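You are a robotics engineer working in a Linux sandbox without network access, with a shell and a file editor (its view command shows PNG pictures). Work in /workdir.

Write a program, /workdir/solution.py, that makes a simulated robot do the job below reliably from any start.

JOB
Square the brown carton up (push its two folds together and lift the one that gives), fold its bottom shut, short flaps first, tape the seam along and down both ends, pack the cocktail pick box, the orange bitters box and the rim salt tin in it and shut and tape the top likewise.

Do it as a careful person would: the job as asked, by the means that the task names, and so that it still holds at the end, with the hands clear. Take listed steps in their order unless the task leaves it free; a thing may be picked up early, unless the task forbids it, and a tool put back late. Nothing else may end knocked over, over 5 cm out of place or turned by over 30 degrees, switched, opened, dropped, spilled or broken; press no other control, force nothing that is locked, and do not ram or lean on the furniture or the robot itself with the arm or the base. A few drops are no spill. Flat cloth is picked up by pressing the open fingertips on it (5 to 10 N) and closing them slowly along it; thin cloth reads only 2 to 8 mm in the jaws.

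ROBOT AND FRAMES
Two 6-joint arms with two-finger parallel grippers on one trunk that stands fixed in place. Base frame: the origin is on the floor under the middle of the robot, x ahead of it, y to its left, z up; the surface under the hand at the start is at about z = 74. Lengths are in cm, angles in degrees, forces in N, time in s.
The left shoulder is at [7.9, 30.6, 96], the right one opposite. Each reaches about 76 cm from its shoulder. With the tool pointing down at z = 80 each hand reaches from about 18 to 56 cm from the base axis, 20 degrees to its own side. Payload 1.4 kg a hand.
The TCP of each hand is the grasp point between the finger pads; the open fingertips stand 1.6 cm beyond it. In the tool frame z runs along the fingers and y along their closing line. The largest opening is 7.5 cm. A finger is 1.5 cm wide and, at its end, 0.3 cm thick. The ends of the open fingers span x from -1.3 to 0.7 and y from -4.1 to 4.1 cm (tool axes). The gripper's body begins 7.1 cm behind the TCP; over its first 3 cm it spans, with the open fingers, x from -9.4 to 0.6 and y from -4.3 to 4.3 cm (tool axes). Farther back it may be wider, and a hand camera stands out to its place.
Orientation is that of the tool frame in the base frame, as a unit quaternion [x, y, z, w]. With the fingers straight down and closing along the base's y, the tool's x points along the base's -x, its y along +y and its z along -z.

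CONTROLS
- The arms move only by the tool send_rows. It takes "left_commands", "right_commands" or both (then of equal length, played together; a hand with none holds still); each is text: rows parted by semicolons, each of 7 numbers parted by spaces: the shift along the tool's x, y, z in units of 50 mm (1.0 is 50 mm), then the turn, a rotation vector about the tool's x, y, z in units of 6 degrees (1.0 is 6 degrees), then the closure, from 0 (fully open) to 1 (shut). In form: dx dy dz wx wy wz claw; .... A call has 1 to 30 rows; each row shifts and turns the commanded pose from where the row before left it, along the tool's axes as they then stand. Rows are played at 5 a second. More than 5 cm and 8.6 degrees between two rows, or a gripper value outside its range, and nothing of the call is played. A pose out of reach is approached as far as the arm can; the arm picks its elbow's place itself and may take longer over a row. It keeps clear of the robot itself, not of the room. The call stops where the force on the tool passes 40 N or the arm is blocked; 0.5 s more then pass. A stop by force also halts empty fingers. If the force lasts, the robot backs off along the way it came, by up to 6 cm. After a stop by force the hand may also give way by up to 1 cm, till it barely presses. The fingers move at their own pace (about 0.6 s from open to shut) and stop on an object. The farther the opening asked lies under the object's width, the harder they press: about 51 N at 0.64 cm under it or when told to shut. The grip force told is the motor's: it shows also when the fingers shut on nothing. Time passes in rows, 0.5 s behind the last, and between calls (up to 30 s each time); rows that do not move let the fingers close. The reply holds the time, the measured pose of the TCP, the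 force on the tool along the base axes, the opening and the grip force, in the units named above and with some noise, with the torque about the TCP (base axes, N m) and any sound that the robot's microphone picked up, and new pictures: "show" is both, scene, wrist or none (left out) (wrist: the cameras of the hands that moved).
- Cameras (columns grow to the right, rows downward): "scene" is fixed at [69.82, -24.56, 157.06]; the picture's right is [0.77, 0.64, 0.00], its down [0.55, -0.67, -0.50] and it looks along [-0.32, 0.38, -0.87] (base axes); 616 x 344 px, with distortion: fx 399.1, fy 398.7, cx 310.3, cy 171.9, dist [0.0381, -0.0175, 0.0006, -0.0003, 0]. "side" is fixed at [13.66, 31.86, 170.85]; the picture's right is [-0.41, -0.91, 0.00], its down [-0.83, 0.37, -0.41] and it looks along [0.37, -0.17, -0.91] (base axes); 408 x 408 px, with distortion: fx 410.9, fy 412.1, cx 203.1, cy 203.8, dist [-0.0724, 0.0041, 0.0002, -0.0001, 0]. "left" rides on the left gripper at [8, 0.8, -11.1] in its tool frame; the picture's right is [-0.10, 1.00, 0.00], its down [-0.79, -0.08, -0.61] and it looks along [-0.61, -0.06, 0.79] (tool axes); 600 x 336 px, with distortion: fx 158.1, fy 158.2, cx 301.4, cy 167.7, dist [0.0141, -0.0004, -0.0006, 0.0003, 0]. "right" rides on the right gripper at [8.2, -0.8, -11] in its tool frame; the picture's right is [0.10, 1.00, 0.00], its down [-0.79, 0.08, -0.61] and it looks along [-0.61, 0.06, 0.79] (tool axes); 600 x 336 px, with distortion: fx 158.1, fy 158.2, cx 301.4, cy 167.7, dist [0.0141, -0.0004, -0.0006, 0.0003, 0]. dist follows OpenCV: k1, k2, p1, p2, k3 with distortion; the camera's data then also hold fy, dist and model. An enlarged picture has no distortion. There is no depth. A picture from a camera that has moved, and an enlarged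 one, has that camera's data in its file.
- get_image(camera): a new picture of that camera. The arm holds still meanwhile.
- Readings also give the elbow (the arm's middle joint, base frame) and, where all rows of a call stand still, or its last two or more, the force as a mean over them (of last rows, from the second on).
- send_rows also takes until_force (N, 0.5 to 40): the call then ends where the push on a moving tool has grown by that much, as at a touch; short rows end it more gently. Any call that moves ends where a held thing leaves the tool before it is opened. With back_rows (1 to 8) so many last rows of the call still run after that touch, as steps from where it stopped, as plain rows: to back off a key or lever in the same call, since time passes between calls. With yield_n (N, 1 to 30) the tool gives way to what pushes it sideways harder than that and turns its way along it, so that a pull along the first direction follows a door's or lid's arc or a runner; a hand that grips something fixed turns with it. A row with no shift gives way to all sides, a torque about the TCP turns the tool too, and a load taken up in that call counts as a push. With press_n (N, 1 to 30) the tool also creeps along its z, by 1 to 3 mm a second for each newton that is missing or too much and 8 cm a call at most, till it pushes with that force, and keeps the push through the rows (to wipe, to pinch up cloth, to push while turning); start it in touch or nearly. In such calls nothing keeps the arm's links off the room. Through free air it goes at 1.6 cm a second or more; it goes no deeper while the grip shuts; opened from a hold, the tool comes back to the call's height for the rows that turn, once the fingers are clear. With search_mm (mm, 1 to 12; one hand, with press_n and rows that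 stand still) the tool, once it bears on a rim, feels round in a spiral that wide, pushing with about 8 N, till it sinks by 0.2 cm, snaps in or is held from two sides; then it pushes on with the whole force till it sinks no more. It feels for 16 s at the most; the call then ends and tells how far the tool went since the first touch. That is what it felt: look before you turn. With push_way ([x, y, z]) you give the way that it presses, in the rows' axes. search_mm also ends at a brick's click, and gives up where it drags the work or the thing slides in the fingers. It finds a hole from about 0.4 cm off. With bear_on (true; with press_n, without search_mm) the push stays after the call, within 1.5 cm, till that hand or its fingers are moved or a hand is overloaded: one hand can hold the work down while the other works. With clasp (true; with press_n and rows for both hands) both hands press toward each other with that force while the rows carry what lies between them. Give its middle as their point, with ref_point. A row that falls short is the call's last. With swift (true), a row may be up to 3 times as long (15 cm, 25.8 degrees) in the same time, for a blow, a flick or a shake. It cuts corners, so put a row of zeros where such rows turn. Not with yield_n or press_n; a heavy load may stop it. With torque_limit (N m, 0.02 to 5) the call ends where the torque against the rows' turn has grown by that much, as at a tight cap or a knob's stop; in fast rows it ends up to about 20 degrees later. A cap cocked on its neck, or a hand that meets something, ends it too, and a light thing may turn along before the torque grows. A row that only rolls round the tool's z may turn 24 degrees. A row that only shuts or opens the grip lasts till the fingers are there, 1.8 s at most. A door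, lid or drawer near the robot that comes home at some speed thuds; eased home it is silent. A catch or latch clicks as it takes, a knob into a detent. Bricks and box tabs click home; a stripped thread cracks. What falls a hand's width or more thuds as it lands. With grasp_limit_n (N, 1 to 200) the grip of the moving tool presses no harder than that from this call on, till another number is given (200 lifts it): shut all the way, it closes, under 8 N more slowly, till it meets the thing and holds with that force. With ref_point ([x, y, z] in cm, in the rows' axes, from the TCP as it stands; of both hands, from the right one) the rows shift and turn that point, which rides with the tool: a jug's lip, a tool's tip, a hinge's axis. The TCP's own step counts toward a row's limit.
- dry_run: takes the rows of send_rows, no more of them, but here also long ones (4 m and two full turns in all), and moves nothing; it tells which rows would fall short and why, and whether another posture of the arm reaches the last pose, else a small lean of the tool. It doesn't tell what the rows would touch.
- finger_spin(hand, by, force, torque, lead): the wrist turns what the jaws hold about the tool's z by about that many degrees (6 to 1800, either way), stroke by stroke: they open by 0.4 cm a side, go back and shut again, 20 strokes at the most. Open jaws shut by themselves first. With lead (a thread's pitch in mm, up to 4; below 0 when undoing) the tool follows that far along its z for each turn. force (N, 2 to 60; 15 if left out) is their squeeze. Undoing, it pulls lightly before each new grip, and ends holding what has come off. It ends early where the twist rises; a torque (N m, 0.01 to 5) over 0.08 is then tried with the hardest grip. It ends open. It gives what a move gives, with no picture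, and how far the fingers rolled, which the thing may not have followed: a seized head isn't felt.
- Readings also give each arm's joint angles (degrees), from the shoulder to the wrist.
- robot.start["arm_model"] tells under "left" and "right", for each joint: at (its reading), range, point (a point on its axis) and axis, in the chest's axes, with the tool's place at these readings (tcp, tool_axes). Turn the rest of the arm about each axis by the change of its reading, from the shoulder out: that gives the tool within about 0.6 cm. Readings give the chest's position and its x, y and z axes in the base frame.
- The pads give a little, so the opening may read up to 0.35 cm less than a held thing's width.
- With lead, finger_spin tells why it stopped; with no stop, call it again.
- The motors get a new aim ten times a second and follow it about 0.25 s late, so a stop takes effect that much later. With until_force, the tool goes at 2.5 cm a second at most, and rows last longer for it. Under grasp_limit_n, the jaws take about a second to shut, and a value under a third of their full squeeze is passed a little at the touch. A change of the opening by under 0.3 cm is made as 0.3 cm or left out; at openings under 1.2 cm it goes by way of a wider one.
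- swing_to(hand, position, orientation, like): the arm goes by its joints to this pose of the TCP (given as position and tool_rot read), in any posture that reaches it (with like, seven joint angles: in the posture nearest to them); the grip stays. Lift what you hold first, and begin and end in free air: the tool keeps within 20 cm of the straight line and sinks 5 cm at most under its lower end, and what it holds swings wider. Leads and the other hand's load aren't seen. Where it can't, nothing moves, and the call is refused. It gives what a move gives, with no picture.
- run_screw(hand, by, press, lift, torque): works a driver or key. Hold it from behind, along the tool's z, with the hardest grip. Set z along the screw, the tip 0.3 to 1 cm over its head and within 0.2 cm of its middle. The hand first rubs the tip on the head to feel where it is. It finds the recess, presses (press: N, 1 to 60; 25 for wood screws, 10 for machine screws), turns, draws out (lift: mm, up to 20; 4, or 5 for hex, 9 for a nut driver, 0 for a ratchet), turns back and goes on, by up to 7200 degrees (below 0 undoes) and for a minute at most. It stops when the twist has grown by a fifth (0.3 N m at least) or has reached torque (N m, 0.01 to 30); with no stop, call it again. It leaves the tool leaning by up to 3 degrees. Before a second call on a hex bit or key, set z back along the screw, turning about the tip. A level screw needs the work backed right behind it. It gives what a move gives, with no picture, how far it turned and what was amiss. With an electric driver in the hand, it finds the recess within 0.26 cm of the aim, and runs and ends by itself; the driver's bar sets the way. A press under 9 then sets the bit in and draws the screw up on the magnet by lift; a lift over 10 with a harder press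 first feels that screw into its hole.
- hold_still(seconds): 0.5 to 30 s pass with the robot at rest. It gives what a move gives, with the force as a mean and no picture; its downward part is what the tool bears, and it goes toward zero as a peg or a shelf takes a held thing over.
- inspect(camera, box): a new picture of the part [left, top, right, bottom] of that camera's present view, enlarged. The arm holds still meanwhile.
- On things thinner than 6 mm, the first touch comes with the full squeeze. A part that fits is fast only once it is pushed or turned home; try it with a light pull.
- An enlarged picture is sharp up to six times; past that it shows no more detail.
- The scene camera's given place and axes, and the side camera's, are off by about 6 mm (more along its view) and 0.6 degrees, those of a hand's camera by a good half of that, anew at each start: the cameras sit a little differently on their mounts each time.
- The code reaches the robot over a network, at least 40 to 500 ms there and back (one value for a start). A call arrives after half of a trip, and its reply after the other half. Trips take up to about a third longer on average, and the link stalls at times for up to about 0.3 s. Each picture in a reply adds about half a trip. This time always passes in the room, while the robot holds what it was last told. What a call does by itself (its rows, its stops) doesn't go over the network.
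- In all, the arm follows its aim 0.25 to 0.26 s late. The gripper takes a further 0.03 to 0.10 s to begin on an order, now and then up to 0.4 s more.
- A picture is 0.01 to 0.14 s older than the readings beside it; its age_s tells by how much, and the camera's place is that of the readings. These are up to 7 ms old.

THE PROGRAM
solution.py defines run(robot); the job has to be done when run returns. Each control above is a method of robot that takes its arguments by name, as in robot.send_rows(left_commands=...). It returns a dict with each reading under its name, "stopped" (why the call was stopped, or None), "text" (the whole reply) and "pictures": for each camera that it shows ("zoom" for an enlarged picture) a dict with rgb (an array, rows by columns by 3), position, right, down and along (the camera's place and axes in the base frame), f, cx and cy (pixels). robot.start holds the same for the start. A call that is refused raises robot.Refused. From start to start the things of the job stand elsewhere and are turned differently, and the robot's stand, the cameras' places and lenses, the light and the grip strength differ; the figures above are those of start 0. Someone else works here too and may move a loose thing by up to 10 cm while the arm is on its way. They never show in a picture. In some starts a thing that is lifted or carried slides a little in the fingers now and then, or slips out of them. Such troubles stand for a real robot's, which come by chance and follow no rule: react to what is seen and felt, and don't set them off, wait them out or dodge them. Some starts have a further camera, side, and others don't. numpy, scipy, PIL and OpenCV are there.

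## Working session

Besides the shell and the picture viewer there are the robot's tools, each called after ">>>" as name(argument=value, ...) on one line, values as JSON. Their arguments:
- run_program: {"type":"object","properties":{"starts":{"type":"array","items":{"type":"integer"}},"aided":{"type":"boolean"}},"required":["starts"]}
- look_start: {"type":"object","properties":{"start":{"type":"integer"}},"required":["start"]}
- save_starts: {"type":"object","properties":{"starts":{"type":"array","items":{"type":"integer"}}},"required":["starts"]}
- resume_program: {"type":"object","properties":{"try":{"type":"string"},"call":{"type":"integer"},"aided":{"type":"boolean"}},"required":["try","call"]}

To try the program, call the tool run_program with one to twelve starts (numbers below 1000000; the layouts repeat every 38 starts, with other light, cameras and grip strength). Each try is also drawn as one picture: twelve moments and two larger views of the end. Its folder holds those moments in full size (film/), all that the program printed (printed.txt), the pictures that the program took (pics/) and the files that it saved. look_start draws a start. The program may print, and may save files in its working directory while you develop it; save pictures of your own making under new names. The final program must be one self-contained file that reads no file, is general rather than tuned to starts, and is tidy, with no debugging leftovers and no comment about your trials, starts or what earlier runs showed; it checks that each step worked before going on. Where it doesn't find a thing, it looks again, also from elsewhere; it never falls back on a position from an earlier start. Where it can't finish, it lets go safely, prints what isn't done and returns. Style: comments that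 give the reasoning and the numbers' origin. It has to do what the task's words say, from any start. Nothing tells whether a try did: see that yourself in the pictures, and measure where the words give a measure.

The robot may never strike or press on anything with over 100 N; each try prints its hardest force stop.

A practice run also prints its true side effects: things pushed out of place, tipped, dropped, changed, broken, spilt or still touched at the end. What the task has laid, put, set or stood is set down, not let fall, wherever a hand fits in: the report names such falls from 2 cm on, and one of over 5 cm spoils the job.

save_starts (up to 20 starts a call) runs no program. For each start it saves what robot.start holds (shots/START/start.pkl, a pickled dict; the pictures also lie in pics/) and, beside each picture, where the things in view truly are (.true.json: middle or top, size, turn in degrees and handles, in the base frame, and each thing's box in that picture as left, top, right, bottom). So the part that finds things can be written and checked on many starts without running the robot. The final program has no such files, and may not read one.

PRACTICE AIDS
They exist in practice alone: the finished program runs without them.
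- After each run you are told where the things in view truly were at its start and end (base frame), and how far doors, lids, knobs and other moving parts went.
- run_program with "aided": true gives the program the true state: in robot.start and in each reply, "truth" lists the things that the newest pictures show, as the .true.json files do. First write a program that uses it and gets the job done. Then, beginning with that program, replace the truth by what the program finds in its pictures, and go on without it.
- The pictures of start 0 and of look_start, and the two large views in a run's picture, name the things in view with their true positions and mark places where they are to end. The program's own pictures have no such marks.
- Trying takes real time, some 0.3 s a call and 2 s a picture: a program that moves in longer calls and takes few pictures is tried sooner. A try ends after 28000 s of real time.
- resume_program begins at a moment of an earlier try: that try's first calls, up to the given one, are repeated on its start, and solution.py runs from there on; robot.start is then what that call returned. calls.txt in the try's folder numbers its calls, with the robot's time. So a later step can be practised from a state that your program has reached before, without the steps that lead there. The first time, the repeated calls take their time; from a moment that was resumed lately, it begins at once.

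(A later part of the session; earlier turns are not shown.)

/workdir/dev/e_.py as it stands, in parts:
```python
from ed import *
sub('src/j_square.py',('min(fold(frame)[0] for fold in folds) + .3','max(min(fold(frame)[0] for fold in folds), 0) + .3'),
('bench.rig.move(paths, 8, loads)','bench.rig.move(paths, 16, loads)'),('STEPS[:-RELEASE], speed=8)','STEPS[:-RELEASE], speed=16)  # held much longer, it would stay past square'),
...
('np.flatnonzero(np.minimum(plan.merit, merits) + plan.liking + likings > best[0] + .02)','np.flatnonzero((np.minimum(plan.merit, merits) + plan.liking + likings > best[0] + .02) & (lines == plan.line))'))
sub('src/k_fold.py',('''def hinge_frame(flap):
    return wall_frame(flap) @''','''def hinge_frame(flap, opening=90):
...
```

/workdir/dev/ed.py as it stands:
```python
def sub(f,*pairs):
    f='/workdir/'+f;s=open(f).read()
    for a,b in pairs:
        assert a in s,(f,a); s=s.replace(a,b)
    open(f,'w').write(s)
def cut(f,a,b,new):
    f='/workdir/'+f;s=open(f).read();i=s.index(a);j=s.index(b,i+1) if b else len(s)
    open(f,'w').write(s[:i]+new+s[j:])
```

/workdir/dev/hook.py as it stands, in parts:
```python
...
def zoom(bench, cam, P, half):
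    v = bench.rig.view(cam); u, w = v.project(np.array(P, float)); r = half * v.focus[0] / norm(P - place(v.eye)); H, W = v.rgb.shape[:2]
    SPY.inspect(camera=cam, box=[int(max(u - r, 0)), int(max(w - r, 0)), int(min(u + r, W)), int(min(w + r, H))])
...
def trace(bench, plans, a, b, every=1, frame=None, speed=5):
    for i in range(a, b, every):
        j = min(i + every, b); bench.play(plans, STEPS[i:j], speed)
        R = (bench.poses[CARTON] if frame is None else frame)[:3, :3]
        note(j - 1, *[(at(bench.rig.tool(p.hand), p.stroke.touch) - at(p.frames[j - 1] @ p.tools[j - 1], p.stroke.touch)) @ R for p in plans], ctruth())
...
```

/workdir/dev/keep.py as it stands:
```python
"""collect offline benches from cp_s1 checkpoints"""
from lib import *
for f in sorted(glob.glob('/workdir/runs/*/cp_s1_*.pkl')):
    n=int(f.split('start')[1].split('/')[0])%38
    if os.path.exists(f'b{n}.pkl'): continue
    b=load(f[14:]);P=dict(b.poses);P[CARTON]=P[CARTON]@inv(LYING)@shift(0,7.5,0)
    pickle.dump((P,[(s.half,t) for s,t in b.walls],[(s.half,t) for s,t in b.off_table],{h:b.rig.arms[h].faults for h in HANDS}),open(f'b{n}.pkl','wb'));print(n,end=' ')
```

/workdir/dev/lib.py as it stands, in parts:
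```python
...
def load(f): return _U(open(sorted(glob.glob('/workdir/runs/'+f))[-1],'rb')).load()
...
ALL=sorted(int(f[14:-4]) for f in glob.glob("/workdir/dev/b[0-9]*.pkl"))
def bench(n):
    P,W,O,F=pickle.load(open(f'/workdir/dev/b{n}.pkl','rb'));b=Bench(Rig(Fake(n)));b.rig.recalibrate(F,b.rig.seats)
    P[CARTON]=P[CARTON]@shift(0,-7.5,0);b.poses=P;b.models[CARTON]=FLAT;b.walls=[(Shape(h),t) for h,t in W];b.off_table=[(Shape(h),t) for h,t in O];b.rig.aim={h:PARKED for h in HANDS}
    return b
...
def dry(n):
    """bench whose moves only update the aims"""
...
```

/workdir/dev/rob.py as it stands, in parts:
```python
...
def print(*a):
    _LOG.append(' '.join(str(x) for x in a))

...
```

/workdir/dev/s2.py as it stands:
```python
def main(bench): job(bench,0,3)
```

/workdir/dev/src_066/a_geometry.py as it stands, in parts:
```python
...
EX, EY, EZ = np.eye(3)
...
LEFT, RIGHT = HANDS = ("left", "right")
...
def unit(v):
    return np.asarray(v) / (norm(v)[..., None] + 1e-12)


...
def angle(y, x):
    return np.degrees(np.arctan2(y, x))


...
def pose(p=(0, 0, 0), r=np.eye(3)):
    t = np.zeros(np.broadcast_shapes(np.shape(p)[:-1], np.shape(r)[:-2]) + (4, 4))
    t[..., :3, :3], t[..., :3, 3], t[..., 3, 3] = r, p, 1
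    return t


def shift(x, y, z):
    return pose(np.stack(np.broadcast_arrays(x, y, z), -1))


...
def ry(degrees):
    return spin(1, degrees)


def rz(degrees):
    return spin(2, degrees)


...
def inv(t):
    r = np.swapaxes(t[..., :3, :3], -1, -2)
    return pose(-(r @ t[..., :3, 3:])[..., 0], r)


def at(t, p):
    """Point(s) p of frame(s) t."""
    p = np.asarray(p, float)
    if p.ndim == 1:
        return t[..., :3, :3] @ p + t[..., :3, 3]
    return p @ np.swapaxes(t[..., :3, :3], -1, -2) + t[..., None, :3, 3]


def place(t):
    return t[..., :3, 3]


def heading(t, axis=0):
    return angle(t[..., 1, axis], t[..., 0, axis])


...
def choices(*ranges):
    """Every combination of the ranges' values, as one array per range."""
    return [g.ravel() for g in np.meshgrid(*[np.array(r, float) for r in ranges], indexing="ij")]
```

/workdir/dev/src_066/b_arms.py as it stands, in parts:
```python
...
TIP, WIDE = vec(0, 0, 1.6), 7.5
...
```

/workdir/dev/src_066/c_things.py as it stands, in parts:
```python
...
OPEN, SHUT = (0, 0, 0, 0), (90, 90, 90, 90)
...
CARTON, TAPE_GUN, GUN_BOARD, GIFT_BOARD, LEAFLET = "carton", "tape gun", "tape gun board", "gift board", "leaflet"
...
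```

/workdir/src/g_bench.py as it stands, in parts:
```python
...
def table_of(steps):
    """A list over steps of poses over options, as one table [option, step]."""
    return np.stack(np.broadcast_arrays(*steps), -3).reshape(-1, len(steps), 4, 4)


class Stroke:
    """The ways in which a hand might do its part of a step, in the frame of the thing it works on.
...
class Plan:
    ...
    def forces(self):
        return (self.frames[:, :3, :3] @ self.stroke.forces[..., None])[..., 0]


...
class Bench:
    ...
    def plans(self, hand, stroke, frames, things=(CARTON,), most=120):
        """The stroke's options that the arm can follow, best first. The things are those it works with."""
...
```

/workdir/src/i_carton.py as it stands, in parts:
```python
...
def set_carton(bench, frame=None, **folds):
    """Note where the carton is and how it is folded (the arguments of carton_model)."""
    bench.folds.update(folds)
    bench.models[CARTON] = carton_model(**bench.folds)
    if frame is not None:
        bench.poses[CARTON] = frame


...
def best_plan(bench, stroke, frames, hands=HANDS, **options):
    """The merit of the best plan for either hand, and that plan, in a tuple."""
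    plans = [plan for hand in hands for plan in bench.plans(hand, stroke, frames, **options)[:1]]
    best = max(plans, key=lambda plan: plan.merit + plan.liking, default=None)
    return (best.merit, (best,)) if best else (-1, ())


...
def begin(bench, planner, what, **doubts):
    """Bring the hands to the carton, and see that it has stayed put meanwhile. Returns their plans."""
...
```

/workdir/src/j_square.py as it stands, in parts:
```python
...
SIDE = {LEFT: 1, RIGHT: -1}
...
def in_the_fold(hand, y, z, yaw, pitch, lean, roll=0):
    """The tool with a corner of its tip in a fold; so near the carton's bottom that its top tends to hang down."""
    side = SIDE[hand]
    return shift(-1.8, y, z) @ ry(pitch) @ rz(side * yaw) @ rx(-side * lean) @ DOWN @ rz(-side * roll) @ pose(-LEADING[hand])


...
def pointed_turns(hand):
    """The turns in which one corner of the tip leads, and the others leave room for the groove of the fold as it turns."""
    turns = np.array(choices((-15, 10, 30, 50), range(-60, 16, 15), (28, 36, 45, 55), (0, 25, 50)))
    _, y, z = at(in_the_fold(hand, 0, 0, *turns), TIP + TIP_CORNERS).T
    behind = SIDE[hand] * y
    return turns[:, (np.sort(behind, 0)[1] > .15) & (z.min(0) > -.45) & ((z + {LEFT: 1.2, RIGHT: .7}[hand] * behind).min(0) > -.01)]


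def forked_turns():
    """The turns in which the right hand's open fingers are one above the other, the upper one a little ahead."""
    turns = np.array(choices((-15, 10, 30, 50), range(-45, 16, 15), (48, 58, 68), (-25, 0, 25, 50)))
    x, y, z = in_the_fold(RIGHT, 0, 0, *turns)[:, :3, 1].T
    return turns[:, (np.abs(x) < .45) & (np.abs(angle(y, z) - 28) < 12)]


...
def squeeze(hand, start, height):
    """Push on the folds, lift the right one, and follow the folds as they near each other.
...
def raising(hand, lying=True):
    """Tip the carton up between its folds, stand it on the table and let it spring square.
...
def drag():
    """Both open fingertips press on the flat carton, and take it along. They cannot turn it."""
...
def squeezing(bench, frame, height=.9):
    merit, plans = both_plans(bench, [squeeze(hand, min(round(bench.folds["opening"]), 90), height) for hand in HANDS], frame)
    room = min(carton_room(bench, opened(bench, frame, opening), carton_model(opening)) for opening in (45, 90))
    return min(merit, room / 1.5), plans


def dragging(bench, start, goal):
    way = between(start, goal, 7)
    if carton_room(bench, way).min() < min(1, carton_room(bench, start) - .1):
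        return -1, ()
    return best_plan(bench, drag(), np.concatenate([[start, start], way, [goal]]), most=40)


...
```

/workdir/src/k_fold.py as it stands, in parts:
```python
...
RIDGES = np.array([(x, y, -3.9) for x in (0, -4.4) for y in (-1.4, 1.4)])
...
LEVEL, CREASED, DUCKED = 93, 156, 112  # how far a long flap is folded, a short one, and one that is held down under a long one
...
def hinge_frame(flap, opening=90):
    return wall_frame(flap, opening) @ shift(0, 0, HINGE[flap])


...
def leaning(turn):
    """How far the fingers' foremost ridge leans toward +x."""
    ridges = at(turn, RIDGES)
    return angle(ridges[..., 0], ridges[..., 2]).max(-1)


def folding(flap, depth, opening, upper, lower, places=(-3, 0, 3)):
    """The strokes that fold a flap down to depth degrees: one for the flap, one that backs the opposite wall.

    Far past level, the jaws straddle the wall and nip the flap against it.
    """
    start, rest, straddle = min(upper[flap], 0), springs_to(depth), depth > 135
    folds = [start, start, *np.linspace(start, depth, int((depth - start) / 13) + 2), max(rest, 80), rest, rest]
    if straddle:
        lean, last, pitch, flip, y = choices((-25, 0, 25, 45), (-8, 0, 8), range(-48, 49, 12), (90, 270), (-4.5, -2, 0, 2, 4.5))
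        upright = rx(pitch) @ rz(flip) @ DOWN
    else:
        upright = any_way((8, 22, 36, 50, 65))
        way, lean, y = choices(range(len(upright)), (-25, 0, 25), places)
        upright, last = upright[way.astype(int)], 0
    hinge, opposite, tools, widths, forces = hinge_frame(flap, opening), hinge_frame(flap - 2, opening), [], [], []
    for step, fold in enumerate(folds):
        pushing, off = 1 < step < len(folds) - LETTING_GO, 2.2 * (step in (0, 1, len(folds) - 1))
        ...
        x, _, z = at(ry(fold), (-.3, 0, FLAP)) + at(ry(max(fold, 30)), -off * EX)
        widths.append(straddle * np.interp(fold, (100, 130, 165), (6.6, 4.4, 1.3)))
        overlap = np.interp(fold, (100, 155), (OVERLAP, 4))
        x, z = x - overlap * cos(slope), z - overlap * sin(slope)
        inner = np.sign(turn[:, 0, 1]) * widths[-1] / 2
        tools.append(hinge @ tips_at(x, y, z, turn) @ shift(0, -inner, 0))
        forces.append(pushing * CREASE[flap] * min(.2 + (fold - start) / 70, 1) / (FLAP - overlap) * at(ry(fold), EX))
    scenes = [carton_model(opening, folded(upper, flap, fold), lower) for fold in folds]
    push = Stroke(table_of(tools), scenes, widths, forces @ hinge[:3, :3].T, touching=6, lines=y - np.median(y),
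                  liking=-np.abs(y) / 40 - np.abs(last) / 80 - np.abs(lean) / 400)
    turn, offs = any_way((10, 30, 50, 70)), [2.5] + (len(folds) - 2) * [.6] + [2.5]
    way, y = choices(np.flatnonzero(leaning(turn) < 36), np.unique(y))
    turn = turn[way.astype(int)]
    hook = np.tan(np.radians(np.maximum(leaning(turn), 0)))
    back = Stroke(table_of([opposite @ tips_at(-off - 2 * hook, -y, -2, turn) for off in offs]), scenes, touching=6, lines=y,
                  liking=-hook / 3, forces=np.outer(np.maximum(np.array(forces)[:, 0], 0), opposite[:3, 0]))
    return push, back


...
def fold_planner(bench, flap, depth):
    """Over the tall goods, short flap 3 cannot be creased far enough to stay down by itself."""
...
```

```bash
cd /workdir/dev; python3 keep.py >/dev/null 2>&1; cat > t34.py <<'E'
from lib import *
import lib
print(ALL,[pointed_turns(h).shape[1] for h in HANDS],forked_turns().shape,[[len(squeeze(h,s,.9).tools) for h in HANDS] for s in (2,8,12,20,35,50,70,90)],[len(raising(h).tools) for h in HANDS])
print(pointed_turns(RIGHT).T.astype(int).tolist())
for n in ALL:
    b=dry(n);m,p=squeezing(b,b.poses[CARTON]);print(n,'%.2f'%m,[len(b.plans(h,squeeze(h,2,.9),b.poses[CARTON])) for h in HANDS],place(b.poses[CARTON])[:2].round(),round(heading(b.poses[CARTON],1)-90),end=' | ')
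E
python3 t34.py
```

```text
[0, 1, 2, 3, 4, 5, 6, 7, 8, 9, 10, 11, 12, 13, 14, 15, 16, 17, 18, 21, 22, 28, 35] [53, 15] (4, 72) [[43, 15], [43, 63], [43, 63], [43, 63], [43, 63], [43, 68], [43, 70], [43, 71]] [30, 30]
[[-15, -60, 28, 25], [-15, -45, 28, 25], [-15, -30, 28, 25], [-15, -15, 28, 25], [-15, -15, 28, 50], [10, -60, 28, 0], [10, -60, 36, 0], [10, -60, 45, 0], [10, -45, 28, 0], [10, -45, 36, 0], [10, -30, 28, 0], [10, -15, 28, 0], [10, 0, 28, 0], [30, 0, 28, 0], [50, 15, 28, 0]]
0 0.47 [10, 7] [39.  5.] -15 | 1 1.00 [15, 7] [35.  1.] -1 | 2 1.00 [18, 6] [39. -3.] 16 | 3 -1.60 [8, 0] [ 29. -21.] -49 | 4 1.00 [23, 11] [38. -6.] 4 | 5 -1.00 [13, 0] [36.  3.] 6 | 6 0.31 [3, 5] [32. -7.] -1 | 7 -1.00 [17, 0] [46.  2.] 40 | 8 1.00 [24, 7] [45. -4.] 21 | 9 -1.79 [17, 0] [ 21. -21.] -49 | 10 -1.00 [11, 0] [37. -1.] 3 | 11 0.29 [3, 9] [37. -6.] 14 | 12 -1.00 [0, 5] [37. 20.] 46 | 13 1.00 [21, 3] [ 35. -10.] 0 | 14 0.25 [2, 5] [50. 10.] 13 | 15 0.37 [1, 8] [32.  0.] 11 | 16 -1.00 [0, 8] [35. 23.] 30 | 17 -1.63 [0, 10] [30. -5.] 20 | 18 0.25 [3, 7] [36. -6.] 11 | 21 1.00 [10, 5] [35.  5.] 0 | 22 1.00 [22, 12] [47.  2.] -9 | 28 -1.00 [2, 0] [ 33. -31.] -54 | 35 -1.79 [23, 0] [ 22. -24.] -35 | 
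```

```bash
cd /workdir/dev; cat > e_tmp.py <<'E'
from ed import *
sub('src/j_square.py',('choices((-15, 10, 30, 50), range(-60, 16, 15), (28, 36, 45, 55), (0, 25, 50))','choices(range(-30, 61, 15), range(-75, 31, 15), (28, 36, 45, 55), range(-30, 61, 15))'),
('''    behind = SIDE[hand] * y
    return turns[:, (np.sort(behind, 0)[1] > .15) & (z.min(0) > -.45) & ((z + {LEFT: 1.2, RIGHT: .7}[hand] * behind).min(0) > -.01)]
''','''    behind, ridges = SIDE[hand] * y, at(in_the_fold(hand, 0, 0, *turns), RIDGES)
    pointed = (np.sort(behind, 0)[1] > .15) & (angle(SIDE[hand] * ridges[..., 1], ridges[..., 2]).min(1) > 16)
    return turns[:, pointed & (z.min(0) > -.45) & ((z + {LEFT: 1.2, RIGHT: .7}[hand] * behind).min(0) > -.01)]
'''))
E
python3 e_tmp.py; sed -i '/tolist/d' t34.py; python3 t34.py
```

```text
[0, 1, 2, 3, 4, 5, 6, 7, 8, 9, 10, 11, 12, 13, 14, 15, 16, 17, 18, 21, 22, 28, 35] [253, 100] (4, 72) [[207, 92], [207, 63], [207, 63], [207, 63], [207, 63], [207, 68], [207, 70], [207, 71]] [30, 30]
0 0.68 [22, 26] [39.  5.] -15 | 1 0.93 [50, 23] [35.  1.] -1 | 2 0.92 [61, 17] [39. -3.] 16 | 3 -1.60 [15, 0] [ 29. -21.] -49 | 4 0.95 [90, 30] [38. -6.] 4 | 5 -1.00 [43, 0] [36.  3.] 6 | 6 0.22 [7, 21] [32. -7.] -1 | 7 0.33 [64, 1] [46.  2.] 40 | 8 0.95 [87, 20] [45. -4.] 21 | 9 -1.79 [51, 0] [ 21. -21.] -49 | 10 -1.00 [46, 0] [37. -1.] 3 | 11 0.46 [12, 21] [37. -6.] 14 | 12 -1.00 [0, 17] [37. 20.] 46 | 13 0.83 [72, 8] [ 35. -10.] 0 | 14 -1.00 [1, 21] [50. 10.] 13 | 15 0.25 [5, 31] [32.  0.] 11 | 16 -1.00 [1, 28] [35. 23.] 30 | 17 -1.63 [1, 32] [30. -5.] 20 | 18 0.24 [6, 27] [36. -6.] 11 | 21 0.92 [39, 15] [35.  5.] 0 | 22 0.95 [64, 43] [47.  2.] -9 | 28 -1.00 [9, 0] [ 33. -31.] -54 | 35 -1.79 [74, 0] [ 22. -24.] -35 | 
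```

```bash
cd /workdir/dev; cat > e_tmp.py <<'E'
from ed import *
sub('src/j_square.py',('''    return best_plan(bench, drag(), np.concatenate([[start, start], way, [goal]]), most=40)
''','''    way[1:] = pose(1.2 * unit(place(goal) - place(start))) @ way[1:]  # the soft wrist trails by so much
    return best_plan(bench, drag(), np.concatenate([[start, start], way, [goal]]), most=40)
'''))
E
python3 e_tmp.py; grep -n "^def unit" -A3 ../src/a_geometry.py; sed -n '/== s2/,$p' ../runs/069_start14/log.txt | cut -c1-230;  sed -n '/== s2/,$p' ../runs/069_start18/log.txt | cut -c1-230; cat pics.py; ls ../runs/069_start14/pics | grep png | tail -12
```

```text
31:def unit(v):
32-    return np.asarray(v) / (norm(v)[..., None] + 1e-12)
33-
34-
112 == s2 fold its bottom shut 419s cpu 66
112 fold it 0.71 ['left', 'right']
119 look [7.] [-0.  -0.1] 99.40 [] err [ 0.2 -0.6  0.1] 0.7 |C 39.0 11.1 86.6 y -112.0 t 90 W 99 b 1 1 0 -1 t 0 0 1 -1
122 |C 36.1 9.0 86.6 y -104.0 t 90 W 91 b 1 156 -2 -1 t 0 0 2 0
127 look [7.1 6.3 6.4 7.2 6.3 6.4] [-2.5 -0.3] 87.06 [88.3] err [ 0.1 -0.5  0.1] 0.6 |C 36.7 10.8 86.6 y -102.0 t 90 W 88 b 1 93 -2 -1 t 0 0 1 0
127 position -1 0.70 (array([44.,  9.]), 8, -12)
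127 carry it 1.00 ['left', 'right']
135 look [6.1] [ 0.1 -0. ] 87.47 [] err [ 0.2 -0.5  0.1] 0.7 |C 36.7 10.8 86.6 y -102.0 t 90 W 88 b 1 93 -2 -1 t 0 0 1 0
137 |C 37.0 10.8 86.7 y -102.0 t 90 W 87 b 1 93 -2 -1 t 0 0 1 0
139 |C 36.2 8.5 86.8 y -82.0 t 90 W 87 b 1 93 -1 -1 t 0 0 1 0
146 look [8.3 7.8] [ 0.3 -0.3] 87.36 [] err [ 0.2 -0.5  0.1] 0.6 |C 36.5 8.5 86.6 y -82.0 t 90 W 87 b 1 93 -1 -1 t 0 0 0 1
146 fold it 0.69 ['left', 'right']
154 look [6.3] [-0. -0.] 87.32 [] err [ 0.1 -0.5  0.1] 0.7 |C 36.5 8.5 86.6 y -82.0 t 90 W 87 b 1 93 -1 -1 t 0 0 0 1
157 |C 35.3 11.0 86.7 y -87.0 t 90 W 90 b 156 93 -1 -1 t 0 0 0 1
162 look [7.5 6.9 6.8 7.5 6.8 6.9] [-0.8  0.9] 90.03 [99.7] err [ 0.1 -0.6  0.1] 0.6 |C 35.7 9.6 86.6 y -86.0 t 90 W 89 b 94 93 -1 -1 t 0 0 0 1
162 fold it 1.00 ['left', 'right']
170 look [8.6] [0. 0.] 88.85 [] err [ 0.1 -0.5  0.1] 0.6 |C 35.7 9.6 86.6 y -86.0 t 90 W 89 b 94 93 -1 -1 t 0 0 0 1
173 |C 36.2 9.5 86.6 y -84.0 t 90 W 88 b 94 93 -1 90 t 0 0 1 2
178 look [7.5 6.5 6.9 7.5 6.4 6.9] [0.5 0.1] 88.03 [54.2] err [ 0.2 -0.5  0.1] 0.6 |C 36.2 9.5 86.6 y -84.0 t 90 W 88 b 94 93 -1 53 t 0 0 1 -
178 fold it 1.00 ['left', 'right']
184 look [6.9] [ 0. -0.] 87.87 [] err [ 0.2 -0.5  0.1] 0.7 |C 36.2 9.5 86.6 y -84.0 t 90 W 88 b 94 93 -1 53 t 0 0 1 2
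187 |C 41.0 8.3 86.5 y -73.0 t 91 W 87 b 93 93 4 53 t 0 0 -12 19
192 look [1.4 1.5 1.7 1.3 1.3 1.1 1.4 0.7 2.1 1.7 0.9 0.7 1.1 1.6 1.  3.2 2.3 2.7] [ 3.4 -0.4] 89.07 [24.7] err [ 1.  -0.6 -1.2] 3.4 |C 39.1 8.2 89.9 y -74.0 t 105 W 87 b 93 93 2 53 t 0 0 -1 8
192 MISHAP Trouble('the carton does not look as it should') look:1304 < fold_down:1830 < <genexpr>:1838 < fold_pair:1838 < fold_shut:1846
199 look [0.  6.2 1.2 1.6 1.1] [9.1 9.7] 86.95 [] err [ 0.3 -0.4 -0.4] 1.1 |C 46.7 15.0 87.1 y -50.0 t 90 W 88 b 93 92 4 52 t 0 - 0 8
199 DONE 705s
211 == s2 fold its bottom shut 774s cpu 75
211 fold it 0.69 ['left', 'right']
218 look [6.9] [0. 0.] 89.88 [] err [ 0.1 -0.4  0.1] 0.6 |C 41.8 7.0 86.6 y -149.0 t 90 W 90 b 0 1 1 1 t 2 -1 0 -
221 |C 38.9 6.0 87.3 y -144.0 t 90 W 87 b 0 164 3 1 t 1 -1 2 1
226 look [7.3 6.8 7.  7.4 6.9 6.8] [-1.2  0.1] 87.64 [112.2] err [ 0.1 -0.4  0.1] 0.5 |C 40.2 6.9 86.6 y -144.0 t 90 W 87 b 0 113 1 1 t 1 -1 1 1
226 position -1 0.69 (array([44.,  0.]), -4, -54)
226 carry it 0.89 ['left', 'right']
235 look [7.2] [0.4 0.2] 87.61 [] err [ 0.1 -0.4  0.1] 0.6 |C 40.7 7.1 86.6 y -144.0 t 90 W 87 b 0 113 1 - t 1 -1 1 1
237 |C 39.9 6.8 86.9 y -141.0 t 90 W 87 b 0 106 1 1 t 1 -1 1 1
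239 |C 32.0 2.4 86.6 y -99.0 t 90 W 87 b 0 106 1 1 t 1 -1 1 1
246 look [ 3.4 -0.5  7.8  1.9  3.9  2.1] [-4.7  0.2] 87.63 [] err [ 0.1 -0.4  0.1] 0.5 |C 32.0 2.3 86.6 y -99.0 t 90 W 87 b 0 106 1 1 t 1 -1 1 1
246 fold it 0.69 ['left', 'right']
254 look [6.4] [-0.1  0. ] 87.91 [] err [ 0.  -0.3  0.1] 0.5 |C 32.0 2.3 86.6 y -99.0 t 90 W 87 b 0 106 1 1 t 1 -1 1 1
257 |C 31.9 4.9 86.6 y -101.0 t 90 W 88 b 153 98 0 1 t 1 -1 1 1
262 look [7.1 6.2 6.3 7.1 6.2 6.2] [-0.2  1. ] 87.87 [91.8] err [ 0.  -0.4  0.1] 0.5 |C 31.8 3.5 86.6 y -101.0 t 90 W 88 b 92 98 0 1 t - -1 1 1
262 fold it 1.00 ['left', 'right']
270 look [7.7] [0.1 0. ] 87.54 [] err [ 0.1 -0.4  0.1] 0.5 |C 31.8 3.5 86.6 y -101.0 t 90 W 88 b 92 98 0 1 t - -1 1 1
273 |C 31.9 3.5 86.6 y -100.0 t 90 W 88 b 93 98 0 91 t - -1 2 1
278 look [7.8 6.7 6.9 7.8 6.7 6.9] [ 0. -0.] 87.72 [52.8] err [ 0.  -0.3  0.1] 0.3 |C 31.9 3.4 86.6 y -100.0 t 90 W 87 b 92 98 0 53 t - -1 1 1
278 fold it 1.00 ['left', 'right']
285 look [9.3] [ 0.  -0.1] 87.11 [] err [ 0.1 -0.3  0.1] 0.5 |C 31.9 3.4 86.6 y -100.0 t 90 W 87 b 92 98 0 53 t 1 -1 - 1
287 |C 37.0 5.7 86.4 y -116.0 t 89 W 89 b 92 98 2 53 t - -1 -18 9
292 look [ 3.5  3.   3.   0.   0.   0.   0.  -0.5  2.   1.4 -0.5 -0.5 -0.5  1.1 -0.5  2.9  3.   3.1] [1.3 1. ] 87.09 [25.9] err [-0.2 -0.1 -1.5] 3.4 |C 34.1 5.2 90.1 y -109.0 t 104 W 87 b 92 98 2 52 t - -1 -7 1
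292 fold it 1.00 ['left', 'right']
298 look [5.2 0.  1.9 2.3 0. ] [-1.9  0.6] 87.21 [] err [ 0.3 -0.4 -0.3] 0.9 |C 31.4 6.2 87.5 y -110.0 t 93 W - b 92 98 2 52 t - -1 -7 1
298 fold it 1.00 ['left', 'right']
304 look [5.7] [-0.1  0. ] 87.55 [] err [ 0.3 -0.4 -0.3] 0.9 |C 31.4 6.2 87.5 y -110.0 t 93 W 87 b 92 98 2 52 t 1 -1 - 1
306 |C 36.5 7.3 86.2 y -127.0 t 89 W 92 b 91 98 1 52 t 1 1 -36 14
311 look [ 3.5  2.9  3.1  0.   0.   2.8  1.8 -0.5  1.8 -0.5 -0.5 -0.5  2.3 -0.5 -0.5  3.4  2.8  2.7] [1.3 0.5] 87.55 [26.5] err [-0.2  0.  -1.3] 3.1 |C 33.9 7.4 89.8 y -119.0 t 104 W 88 b 91 98 1 52 t 1 1 -18 4
311 MISHAP Trouble('the carton does not look as it should') look:1304 < fold_down:1830 < <genexpr>:1838 < fold_pair:1838 < fold_shut:1846
317 look [4.2 4.2 2.  3.2 0. ] [-0.9  1.7] 89.11 [] err [ 0.3 -0.1 -0.2] 0.5 |C 31.0 8.8 87.1 y -119.0 t 91 W 88 b 91 98 1 52 t 1 1 -18 4
317 DONE 1136s
"""pics.py run pattern [cols] [from] [to] [scale]: contact sheet of a run's pictures"""
import sys,os
from common import *
run=sys.argv[1]
if run=='last': run=sorted(os.listdir('/workdir/runs'))[-1]
fs=sorted(f for p in sys.argv[2].split(',') for f in glob.glob(f'/workdir/runs/{run}/pics/*{p}*.png') if not os.path.basename(f).startswith('000'))
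a=sys.argv[3:]+[None]*4
cols=int(a[0] or 3); fs=fs[int(a[1] or 0):int(a[2] or 999)]; sc=float(a[3] or 1)
ims=[]
for f in fs:
    im=cv2.imread(f)[...,::-1].copy()
    if sc!=1: im=cv2.resize(im,None,fx=sc,fy=sc,interpolation=cv2.INTER_AREA)
    cv2.putText(im,os.path.basename(f)[:-4],(3,15),0,0.5,(255,255,0),1);ims.append(im)
save('p.png',grid(ims,cols));print(len(fs))
217_scene.png
218_side.png
219_left.png
220_right.png
224_scene.png
225_side.png
226_left.png
227_right.png
230_scene.png
231_zoom.png
232_side.png
233_zoom.png
```

```bash
cd /workdir/dev; ./C 069_start14 165 174 x; ./C 069_start14 180 188 x; echo; ./C 069_start18 281 288 x; cat > t35.py <<'E'
from lib import *
import lib
b=load('069_start14/cp_at178_178.pkl');lib.note=print
fl=0 if b.folds['upper'][0]<30 else 2;print(b.folds,fl)
m,P=fold_planner(b,fl,LEVEL)(b.poses[CARTON]);H=inv(hinge_frame(fl,b.folds['opening']))
np.set_printoptions(precision=1,suppress=True,linewidth=200)
for p in P:
    T=H@p.tools;print(p.hand,p.line,'z',T[[2,-4],:3,2],'x',T[[2,-4],:3,0],'lean',leaning(pose(r=T[:,:3,:3])));print(at(T,TIP).T);print((p.stroke.forces@H[:3,:3].T).T)
E
python3 t35.py
```

```text
165 54.7,10.8,98.7 F0,1,0 33.4,8.7,89.6 F-1,0,0 C 35.7,9.6,86.6 y-86.0 t90 W89 94 93 -1 -1 0 0 0 1 
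166 54.7,10.8,98.7 F-1,0,0 33.4,8.7,89.6 F0,0,0 C 35.7,9.6,86.6 y-86.0 t90 W89 94 93 -1 -1 0 0 0 1 
171 45.0,9.9,92.1 F1,0,7 35.4,8.8,89.7 F0,1,-1 C 36.2,9.5,86.6 y-84.0 t90 W88 94 93 -1 90 0 0 1 2 
172 46.1,9.6,92.1 F0,0,10 35.3,8.8,89.6 F0,1,0 C 36.2,9.5,86.6 y-84.0 t90 W88 94 93 -1 90 0 0 1 2 
173 46.1,9.6,92.1 F0,0,10 35.3,8.8,89.6 F0,1,0 C 36.2,9.5,86.6 y-84.0 t90 W88 94 93 -1 90 0 0 1 2 
174 48.0,10.0,96.9 F-2,0,0 33.5,8.7,89.4 F0,1,0 C 36.2,9.5,86.6 y-84.0 t90 W88 94 93 -1 53 0 0 1 2 
180 54.2,13.7,89.7 F-4,0,0 33.8,11.8,98.4 F-1,-2,0 C 36.2,9.5,86.6 y-84.0 t90 W88 94 93 -1 53 0 0 1 - 
185 55.8,14.3,89.6 F13,4,3 39.3,11.4,90.5 F-15,-10,23 C 41.0,8.3,86.5 y-73.0 t91 W87 93 93 4 53 0 0 -12 19 
186 55.8,14.3,89.6 F13,2,3 39.3,11.4,90.5 F-14,-9,21 C 41.0,8.3,86.5 y-73.0 t91 W87 93 93 4 53 0 0 -12 19 
187 55.8,14.3,89.6 F12,4,4 39.3,11.4,90.5 F-15,-9,23 C 41.0,8.3,86.5 y-73.0 t91 W87 93 93 4 53 0 0 -12 19 
188 54.4,13.7,89.5 F-4,0,-1 38.9,12.1,96.3 F0,2,0 C 39.1,8.2,89.9 y-74.0 t105 W87 93 93 2 53 0 0 -1 8 

281 29.4,3.8,98.3 F0,0,0 49.5,-1.4,88.1 F-3,-1,0 C 31.9,3.4,86.6 y-100.0 t90 W87 92 98 0 53 - -1 1 1 
286 35.5,3.9,90.4 F-12,6,19 51.1,-2.2,87.9 F11,-5,3 C 37.0,5.7,86.4 y-116.0 t89 W89 92 98 2 53 - -1 -18 9 
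287 35.5,3.9,90.4 F-13,6,19 51.1,-2.2,87.9 F10,-6,3 C 37.0,5.7,86.4 y-116.0 t89 W89 92 98 2 53 - -1 -18 9 
288 34.5,2.7,96.6 F0,0,0 49.7,-1.7,88.0 F-3,-1,-1 C 34.1,5.2,90.1 y-109.0 t104 W87 92 98 2 52 - -1 -7 1 
{'opening': np.float64(88.02983674635365), 'upper': array([-0.  , 88.26, 54.24, 99.65]), 'lower': (0, 0, 0, 0)} 0
left 3.0 z [[-0.  -0.8 -0.6]
 [-0.  -0.8 -0.6]] x [[-0.9  0.3 -0.4]
 [-0.9  0.3 -0.4]] lean [54.1 54.1 54.1 54.1 54.1 54.1 54.1 54.1 54.1 54.1 54.1 54.1 54.1 54.1]
[[18.2 16.3 16.3 16.3 16.3 16.3 16.3 16.3 16.3 16.3 16.3 16.3 16.3 18.2]
 [ 2.5  2.5  2.5  2.5  2.5  2.5  2.5  2.5  2.5  2.5  2.5  2.5  2.5  2.5]
 [-2.  -2.  -2.  -2.  -2.  -2.  -2.  -2.  -2.  -2.  -2.  -2.  -2.  -2. ]]
[[ 0.   0.  -1.3 -2.3 -3.1 -3.7 -3.8 -3.4 -2.2 -1.   0.   0.   0.   0. ]
 [ 0.   0.   0.   0.   0.   0.   0.   0.   0.   0.   0.   0.   0.   0. ]
 [ 0.   0.   0.   0.   0.   0.   0.   0.   0.   0.   0.   0.   0.   0. ]]
right 3.0 z [[ 0.7  0.4 -0.6]
 [ 0.7  0.4 -0.6]] x [[-0.6 -0.3 -0.8]
 [-0.6 -0.3 -0.8]] lean [5.5 5.5 5.5 5.5 5.5 5.5 5.5 5.5 5.5 5.5 5.5 5.5 5.5 5.5]
[[-2.4 -2.4 -0.5  0.8  1.9  2.9  3.8  4.5  5.   5.4  5.5  5.3  4.3  3.1]
 [ 3.   3.   3.   3.   3.   3.   3.   3.   3.   3.   3.   3.   3.   3. ]
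 [ 6.6  6.6  5.5  5.4  5.1  4.7  4.   3.1  2.2  1.1  0.   1.2  3.3  5.1]]
[[ 0.   0.   1.3  2.3  3.1  3.7  3.8  3.4  2.2  1.  -0.3  0.   0.   0. ]
 [ 0.   0.   0.   0.   0.   0.   0.   0.   0.   0.   0.   0.   0.   0. ]
 [ 0.   0.   0.  -0.5 -1.3 -2.6 -4.  -5.4 -6.  -6.3 -6.4  0.   0.   0. ]]
```

```bash
cd /workdir/dev; cat > w11.py <<'E'
def main(bench):
    bench.rig.reply=SPY.start
    plans=begin(bench,fold_planner(bench,0,LEVEL),'fold')
    trace(bench,plans,1,6)
    for c in ('scene','side'): zoom(bench,c,place(bench.poses[CARTON])+8*EZ,17)
    trace(bench,plans,6,9)
E
./B w11.py 069_start14 at178
```

```text
/workdir/runs/069_start14/cp_at178_178.pkl
```

>>> resume_program(try="069_start14", call=178, aided=true)

```text
start 14: the program ran to its end; ended at 516 s after 18 calls; force stops 0; side effects: carton is still touched; carton front bottom is still touched; carton back is still touched; picture: runs/070_start14/film.png
truly, at the start (base frame, cm): brown carton middle [47.6, 17.7, 74.2], turned -76.0 degrees; cocktail pick box middle [52.9, 39.5, 76.0], turned 87.0 degrees; brown carton inside top [43.2, 16.7, 81.8], turned -76.0 degrees; orange bitters box middle [43.9, 39.9, 76.9], turned 87.0 degrees; rim salt tin middle [62.2, 39.1, 76.8], turned 87.0 degrees; brown carton back bottom flap middle [42.5, 1.1, 75.1], turned to 0.0 degrees (shut 90.0, open 0.0); brown carton right bottom flap middle [43.6, -1.8, 74.4], turned to -0.0 degrees (shut 90.0, open 0.0); brown carton front bottom flap middle [38.9, 15.7, 74.2], turned to 0.0 degrees (shut 90.0, open 0.0); brown carton left bottom flap middle [38.6, 18.7, 74.8], turned to 0.0 degrees (shut 90.0, open 0.0); brown carton back wall middle [51.1, 3.2, 75.1], turned to 178.0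 degrees (shut 90.0, open 0.0); brown carton right wall middle [51.8, 0.2, 74.4], turned to 2.0 degrees (shut 90.0, open 0.0); gift board middle [53.4, 39.5, 74.4], turned 87.0 degrees; brown carton left wall middle [46.9, 20.7, 74.8], turned to 2.0 degrees (shut 90.0, open 0.0); brown carton back top flap middle [59.7, 5.3, 75.1], turned to 0.0 degrees (shut 90.0, open 0.0); brown carton left top flap middle [55.1, 22.7, 74.8], turned to 0.0 degrees (shut 90.0, open 0.0); brown carton front top flap middle [56.2, 19.8, 74.2], turned to 0.0 degrees (shut 90.0, open 0.0)
truly, at the end (base frame, cm): brown carton middle [39.3, 8.1, 86.6], turned -75.0 degrees; cocktail pick box middle [52.9, 39.5, 76.0], turned 87.0 degrees; brown carton inside top [46.8, 10.2, 90.9], turned -75.0 degrees; orange bitters box middle [43.9, 39.9, 76.9], turned 87.0 degrees; rim salt tin middle [62.2, 39.1, 76.8], turned 87.0 degrees; brown carton front bottom flap middle [40.0, 8.3, 95.5], turned to 7.1 degrees (shut 90.0, open 0.0); brown carton back wall middle [54.3, 11.6, 86.3], turned to 92.6 degrees (shut 90.0, open 0.0); brown carton back bottom flap middle [51.5, 10.8, 93.7], turned to 52.8 degrees (shut 90.0, open 0.0); brown carton left bottom flap middle [44.9, 16.4, 90.9], turned to 93.4 degrees (shut 90.0, open 0.0); brown carton left wall middle [44.0, 20.1, 86.4], turned to 87.4 degrees (shut 90.0, open 0.0); brown carton right bottom flap middle [48.9, 3.3, 90.9], turned to 92.9 degrees (shut 90.0, open 0.0); brown carton back top flap middle [52.9, 11.2, 77.6], turned to 18.4 degrees (shut 90.0, open 0.0); brown carton front top flap middle [39.1, 8.0, 77.8], turned to 0.6 degrees (shut 90.0, open 0.0); brown carton left top flap middle [43.7, 20.1, 78.0], turned to -0.0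 degrees (shut 90.0, open 0.0); brown carton right wall middle [49.6, -0.5, 86.4], turned to 87.4 degrees (shut 90.0, open 0.0); brown carton right top flap middle [49.4, -0.5, 78.0], turned to -0.0 degrees (shut 90.0, open 0.0)
truly, parts that move: brown carton back bottom flap turns from 90 (shut) to 0 (open) degrees: 0 at the start, -0.6 to 90.4 on the way, 52.8 at the end; brown carton right bottom flap turns from 90 (shut) to 0 (open) degrees: -0 at the start, -0 to 155.9 on the way, 92.9 at the end; brown carton front bottom flap turns from 90 (shut) to 0 (open) degrees: 0 at the start, -2.4 to 7.1 on the way, 7.1 at the end; brown carton left bottom flap turns from 90 (shut) to 0 (open) degrees: 0 at the start, 0 to 155.7 on the way, 93.4 at the end; brown carton back wall turns from 90 (shut) to 0 (open) degrees: 178 at the start, 45 to 178 on the way, 92.6 at the end; brown carton right wall turns from 90 (shut) to 0 (open) degrees: 2 at the start, 2 to 135 on the way, 87.4 at the end; brown carton left wall turns from 90 (shut) to 0 (open) degrees: 2 at the start, 2 to 135 on the way, 87.4 at the end; brown carton back top flap turns from 90 (shut) to 0 (open) degrees: 0 at the start, -0.6 to 18.4 on the way, 18.4 at the end
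```

```bash
cd /workdir/dev; cat ../runs/070*/log.txt | cut -c1-200; python3 pics.py last zoom 2
```

```text
178 fold 1.00 ['left', 'right']
184 look [6.8] [ 0. -0.] 87.91 [] err [ 0.2 -0.5  0.1] 0.7 |C 36.2 9.5 86.6 y -84.0 t 90 W 88 b 94 93 -1 53 t 0 0 1 2
185 1 [-0.   0.1 -0.3] [ 0.2 -0.1  0.1] |C 36.1 9.5 86.6 y -84.0 t 90 W 88 b 94 93 -1 53 t 0 0 1 1
186 2 [-0.1  0.  -0.1] [ 0.  -0.2 -0. ] |C 36.1 9.4 86.9 y -83.0 t 91 W 88 b 93 93 4 53 t 0 0 1 1
187 3 [ 0.   0.2 -0.2] [ 0.  -0.2 -0.1] |C 36.6 8.1 89.5 y -77.0 t 102 W 87 b 93 93 5 53 t 0 0 1 1
188 4 [ 0.6  0.2 -0.3] [-0.4 -0.3 -0.3] |C 37.2 8.1 90.1 y -76.0 t 104 W 87 b 93 93 6 53 t 0 0 1 1
189 5 [ 1.3  0.2 -0.5] [-1.1 -0.5 -1. ] |C 37.8 8.2 90.4 y -76.0 t 106 W 87 b 93 93 5 53 t 0 0 1 2
194 6 [ 1.5  0.3 -0.5] [-1.9 -0.7 -1.6] |C 38.1 8.2 89.7 y -76.0 t 104 W 87 b 93 93 2 53 t 0 0 1 9
195 7 [ 1.8  0.3 -0.3] [-2.7 -0.8 -2.2] |C 38.5 8.3 88.1 y -76.0 t 98 W 87 b 93 93 2 53 t 0 0 1 15
196 8 [ 2.   0.3 -0.1] [-3.2 -1.1 -2.7] |C 39.3 8.1 86.6 y -75.0 t 91 W 87 b 93 93 7 53 t 0 0 1 18
2
```

View /workdir/view/p.png

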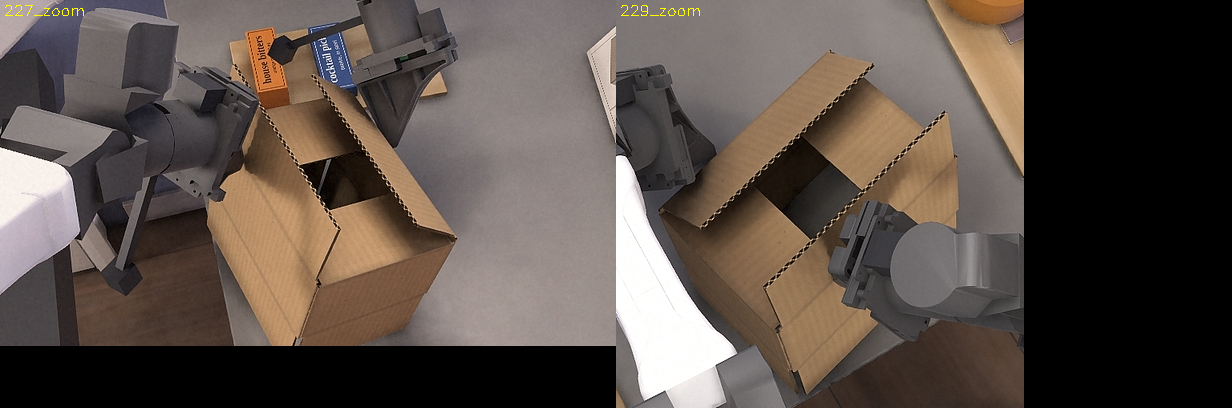

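```bash
cd /workdir/dev; cat > t36.py <<'E'
from lib import *
b=dry(0);b.poses={CARTON:pose()};b.walls=[]
F=[]
for fl,up,d in ((1,OPEN,156),(3,(0,93,0,0),156),(0,(0,93,54,93),93),(2,(0,93,0,93),93)):
    set_carton(b,opening=90,upper=up);F.append(fold_planner(b,fl,d))
for x in range(50,30,-4):
    print(x,' || '.join(' '.join(''.join('%d'%min(9,10*m) if (m:=f(shift(x,y,86.7)@rz(yaw))[0])>0 else '.' for y in range(12,-13,-6)) for yaw in (-30,-15,0,15)) for f in F))
E
python3 t36.py > /tmp/a.txt & sleep 3; cat > e_tmp.py <<'E'
from ed import *
sub('src/k_fold.py',('''    Far past level, the jaws straddle''','''    The finger leans over the flap's edge, for a level push would tip the carton over the other hand.
    Far past level, the jaws straddle'''),
('''    push = Stroke(table_of(tools), scenes, widths, forces @ hinge[:3, :3].T, touching=6, lines=y - np.median(y),
                  liking=-np.abs(y) / 40 - np.abs(last) / 80 - np.abs(lean) / 400)
''','''    over = np.abs(leaning(ry(lean) @ upright) - 39) < 16
    push = Stroke(table_of(tools)[over], scenes, widths, forces @ hinge[:3, :3].T, touching=6, lines=(y - np.median(y))[over],
                  liking=(-np.abs(y) / 40 - np.abs(last) / 80 - np.abs(lean) / 400)[over])
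'''),('choices((-25, 0, 25, 45), (-8, 0, 8)','choices((8, 16, 25, 35), (-8, 0, 8)'))
E
python3 e_tmp.py; python3 t36.py > /tmp/b.txt; wait; cat /tmp/a.txt; echo; cat /tmp/b.txt
```

```text
50 26666 .6665 ..46. ..... || ..... ..... .62.. 6664. || 99999 69999 ..... 99996 || 99999 99999 99999 99999
46 66666 66666 .6665 ..... || 5.... ..... 6666. 66663 || 99999 99999 99699 99999 || 99999 99999 99999 99999
42 66666 66666 66666 .6636 || 6.... 5.56. 66666 66666 || 99999 99999 99999 99999 || 99999 99999 99999 99999
38 66666 66666 66666 66666 || 66.5. 66566 66666 66666 || 99999 99999 99999 99999 || 99999 99999 99999 99999
34 66666 66666 66666 66666 || 66443 66666 66666 66666 || 99999 99999 99999 99999 || 99999 99999 99999 99999

50 ..2.. ..... ..... ..... || ..... ..... ..... ..... || 99999 69999 ..... 99996 || 99999 99999 99799 99999
46 .2225 ...25 ....2 ..... || 5.... ..... ..... 3.... || 99999 99999 99699 99999 || 99999 99999 99999 99999
42 .2256 ..256 ...56 ...26 || 63... 5.... 64... 64... || 99999 99999 99999 99999 || 99999 99999 99999 99999
38 .2456 2.566 ..566 ..366 || 66.5. 662.. 664.. 653.. || 99999 99999 99999 99999 || 99999 99999 99999 99999
34 .2445 23566 .3666 .2666 || 66443 666.. 6652. 66422 || 99999 99999 99999 99999 || 99999 99999 99999 99999
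```

```bash
cd /workdir/dev; cat > e_tmp.py <<'E'
from ed import *
sub('src/k_fold.py',('choices((8, 16, 25, 35), (-8, 0, 8)','choices((-25, 0, 25, 45), (-8, 0, 8)'),
('over = np.abs(leaning(ry(lean) @ upright) - 39) < 16','over = straddle | (np.abs(leaning(ry(lean) @ upright) - 39) < 16)'),
("The finger leans over the flap's edge, for","The finger leans over a long flap's edge, for"))
E
python3 e_tmp.py
./B s2.py
```

```text
(no output)
```

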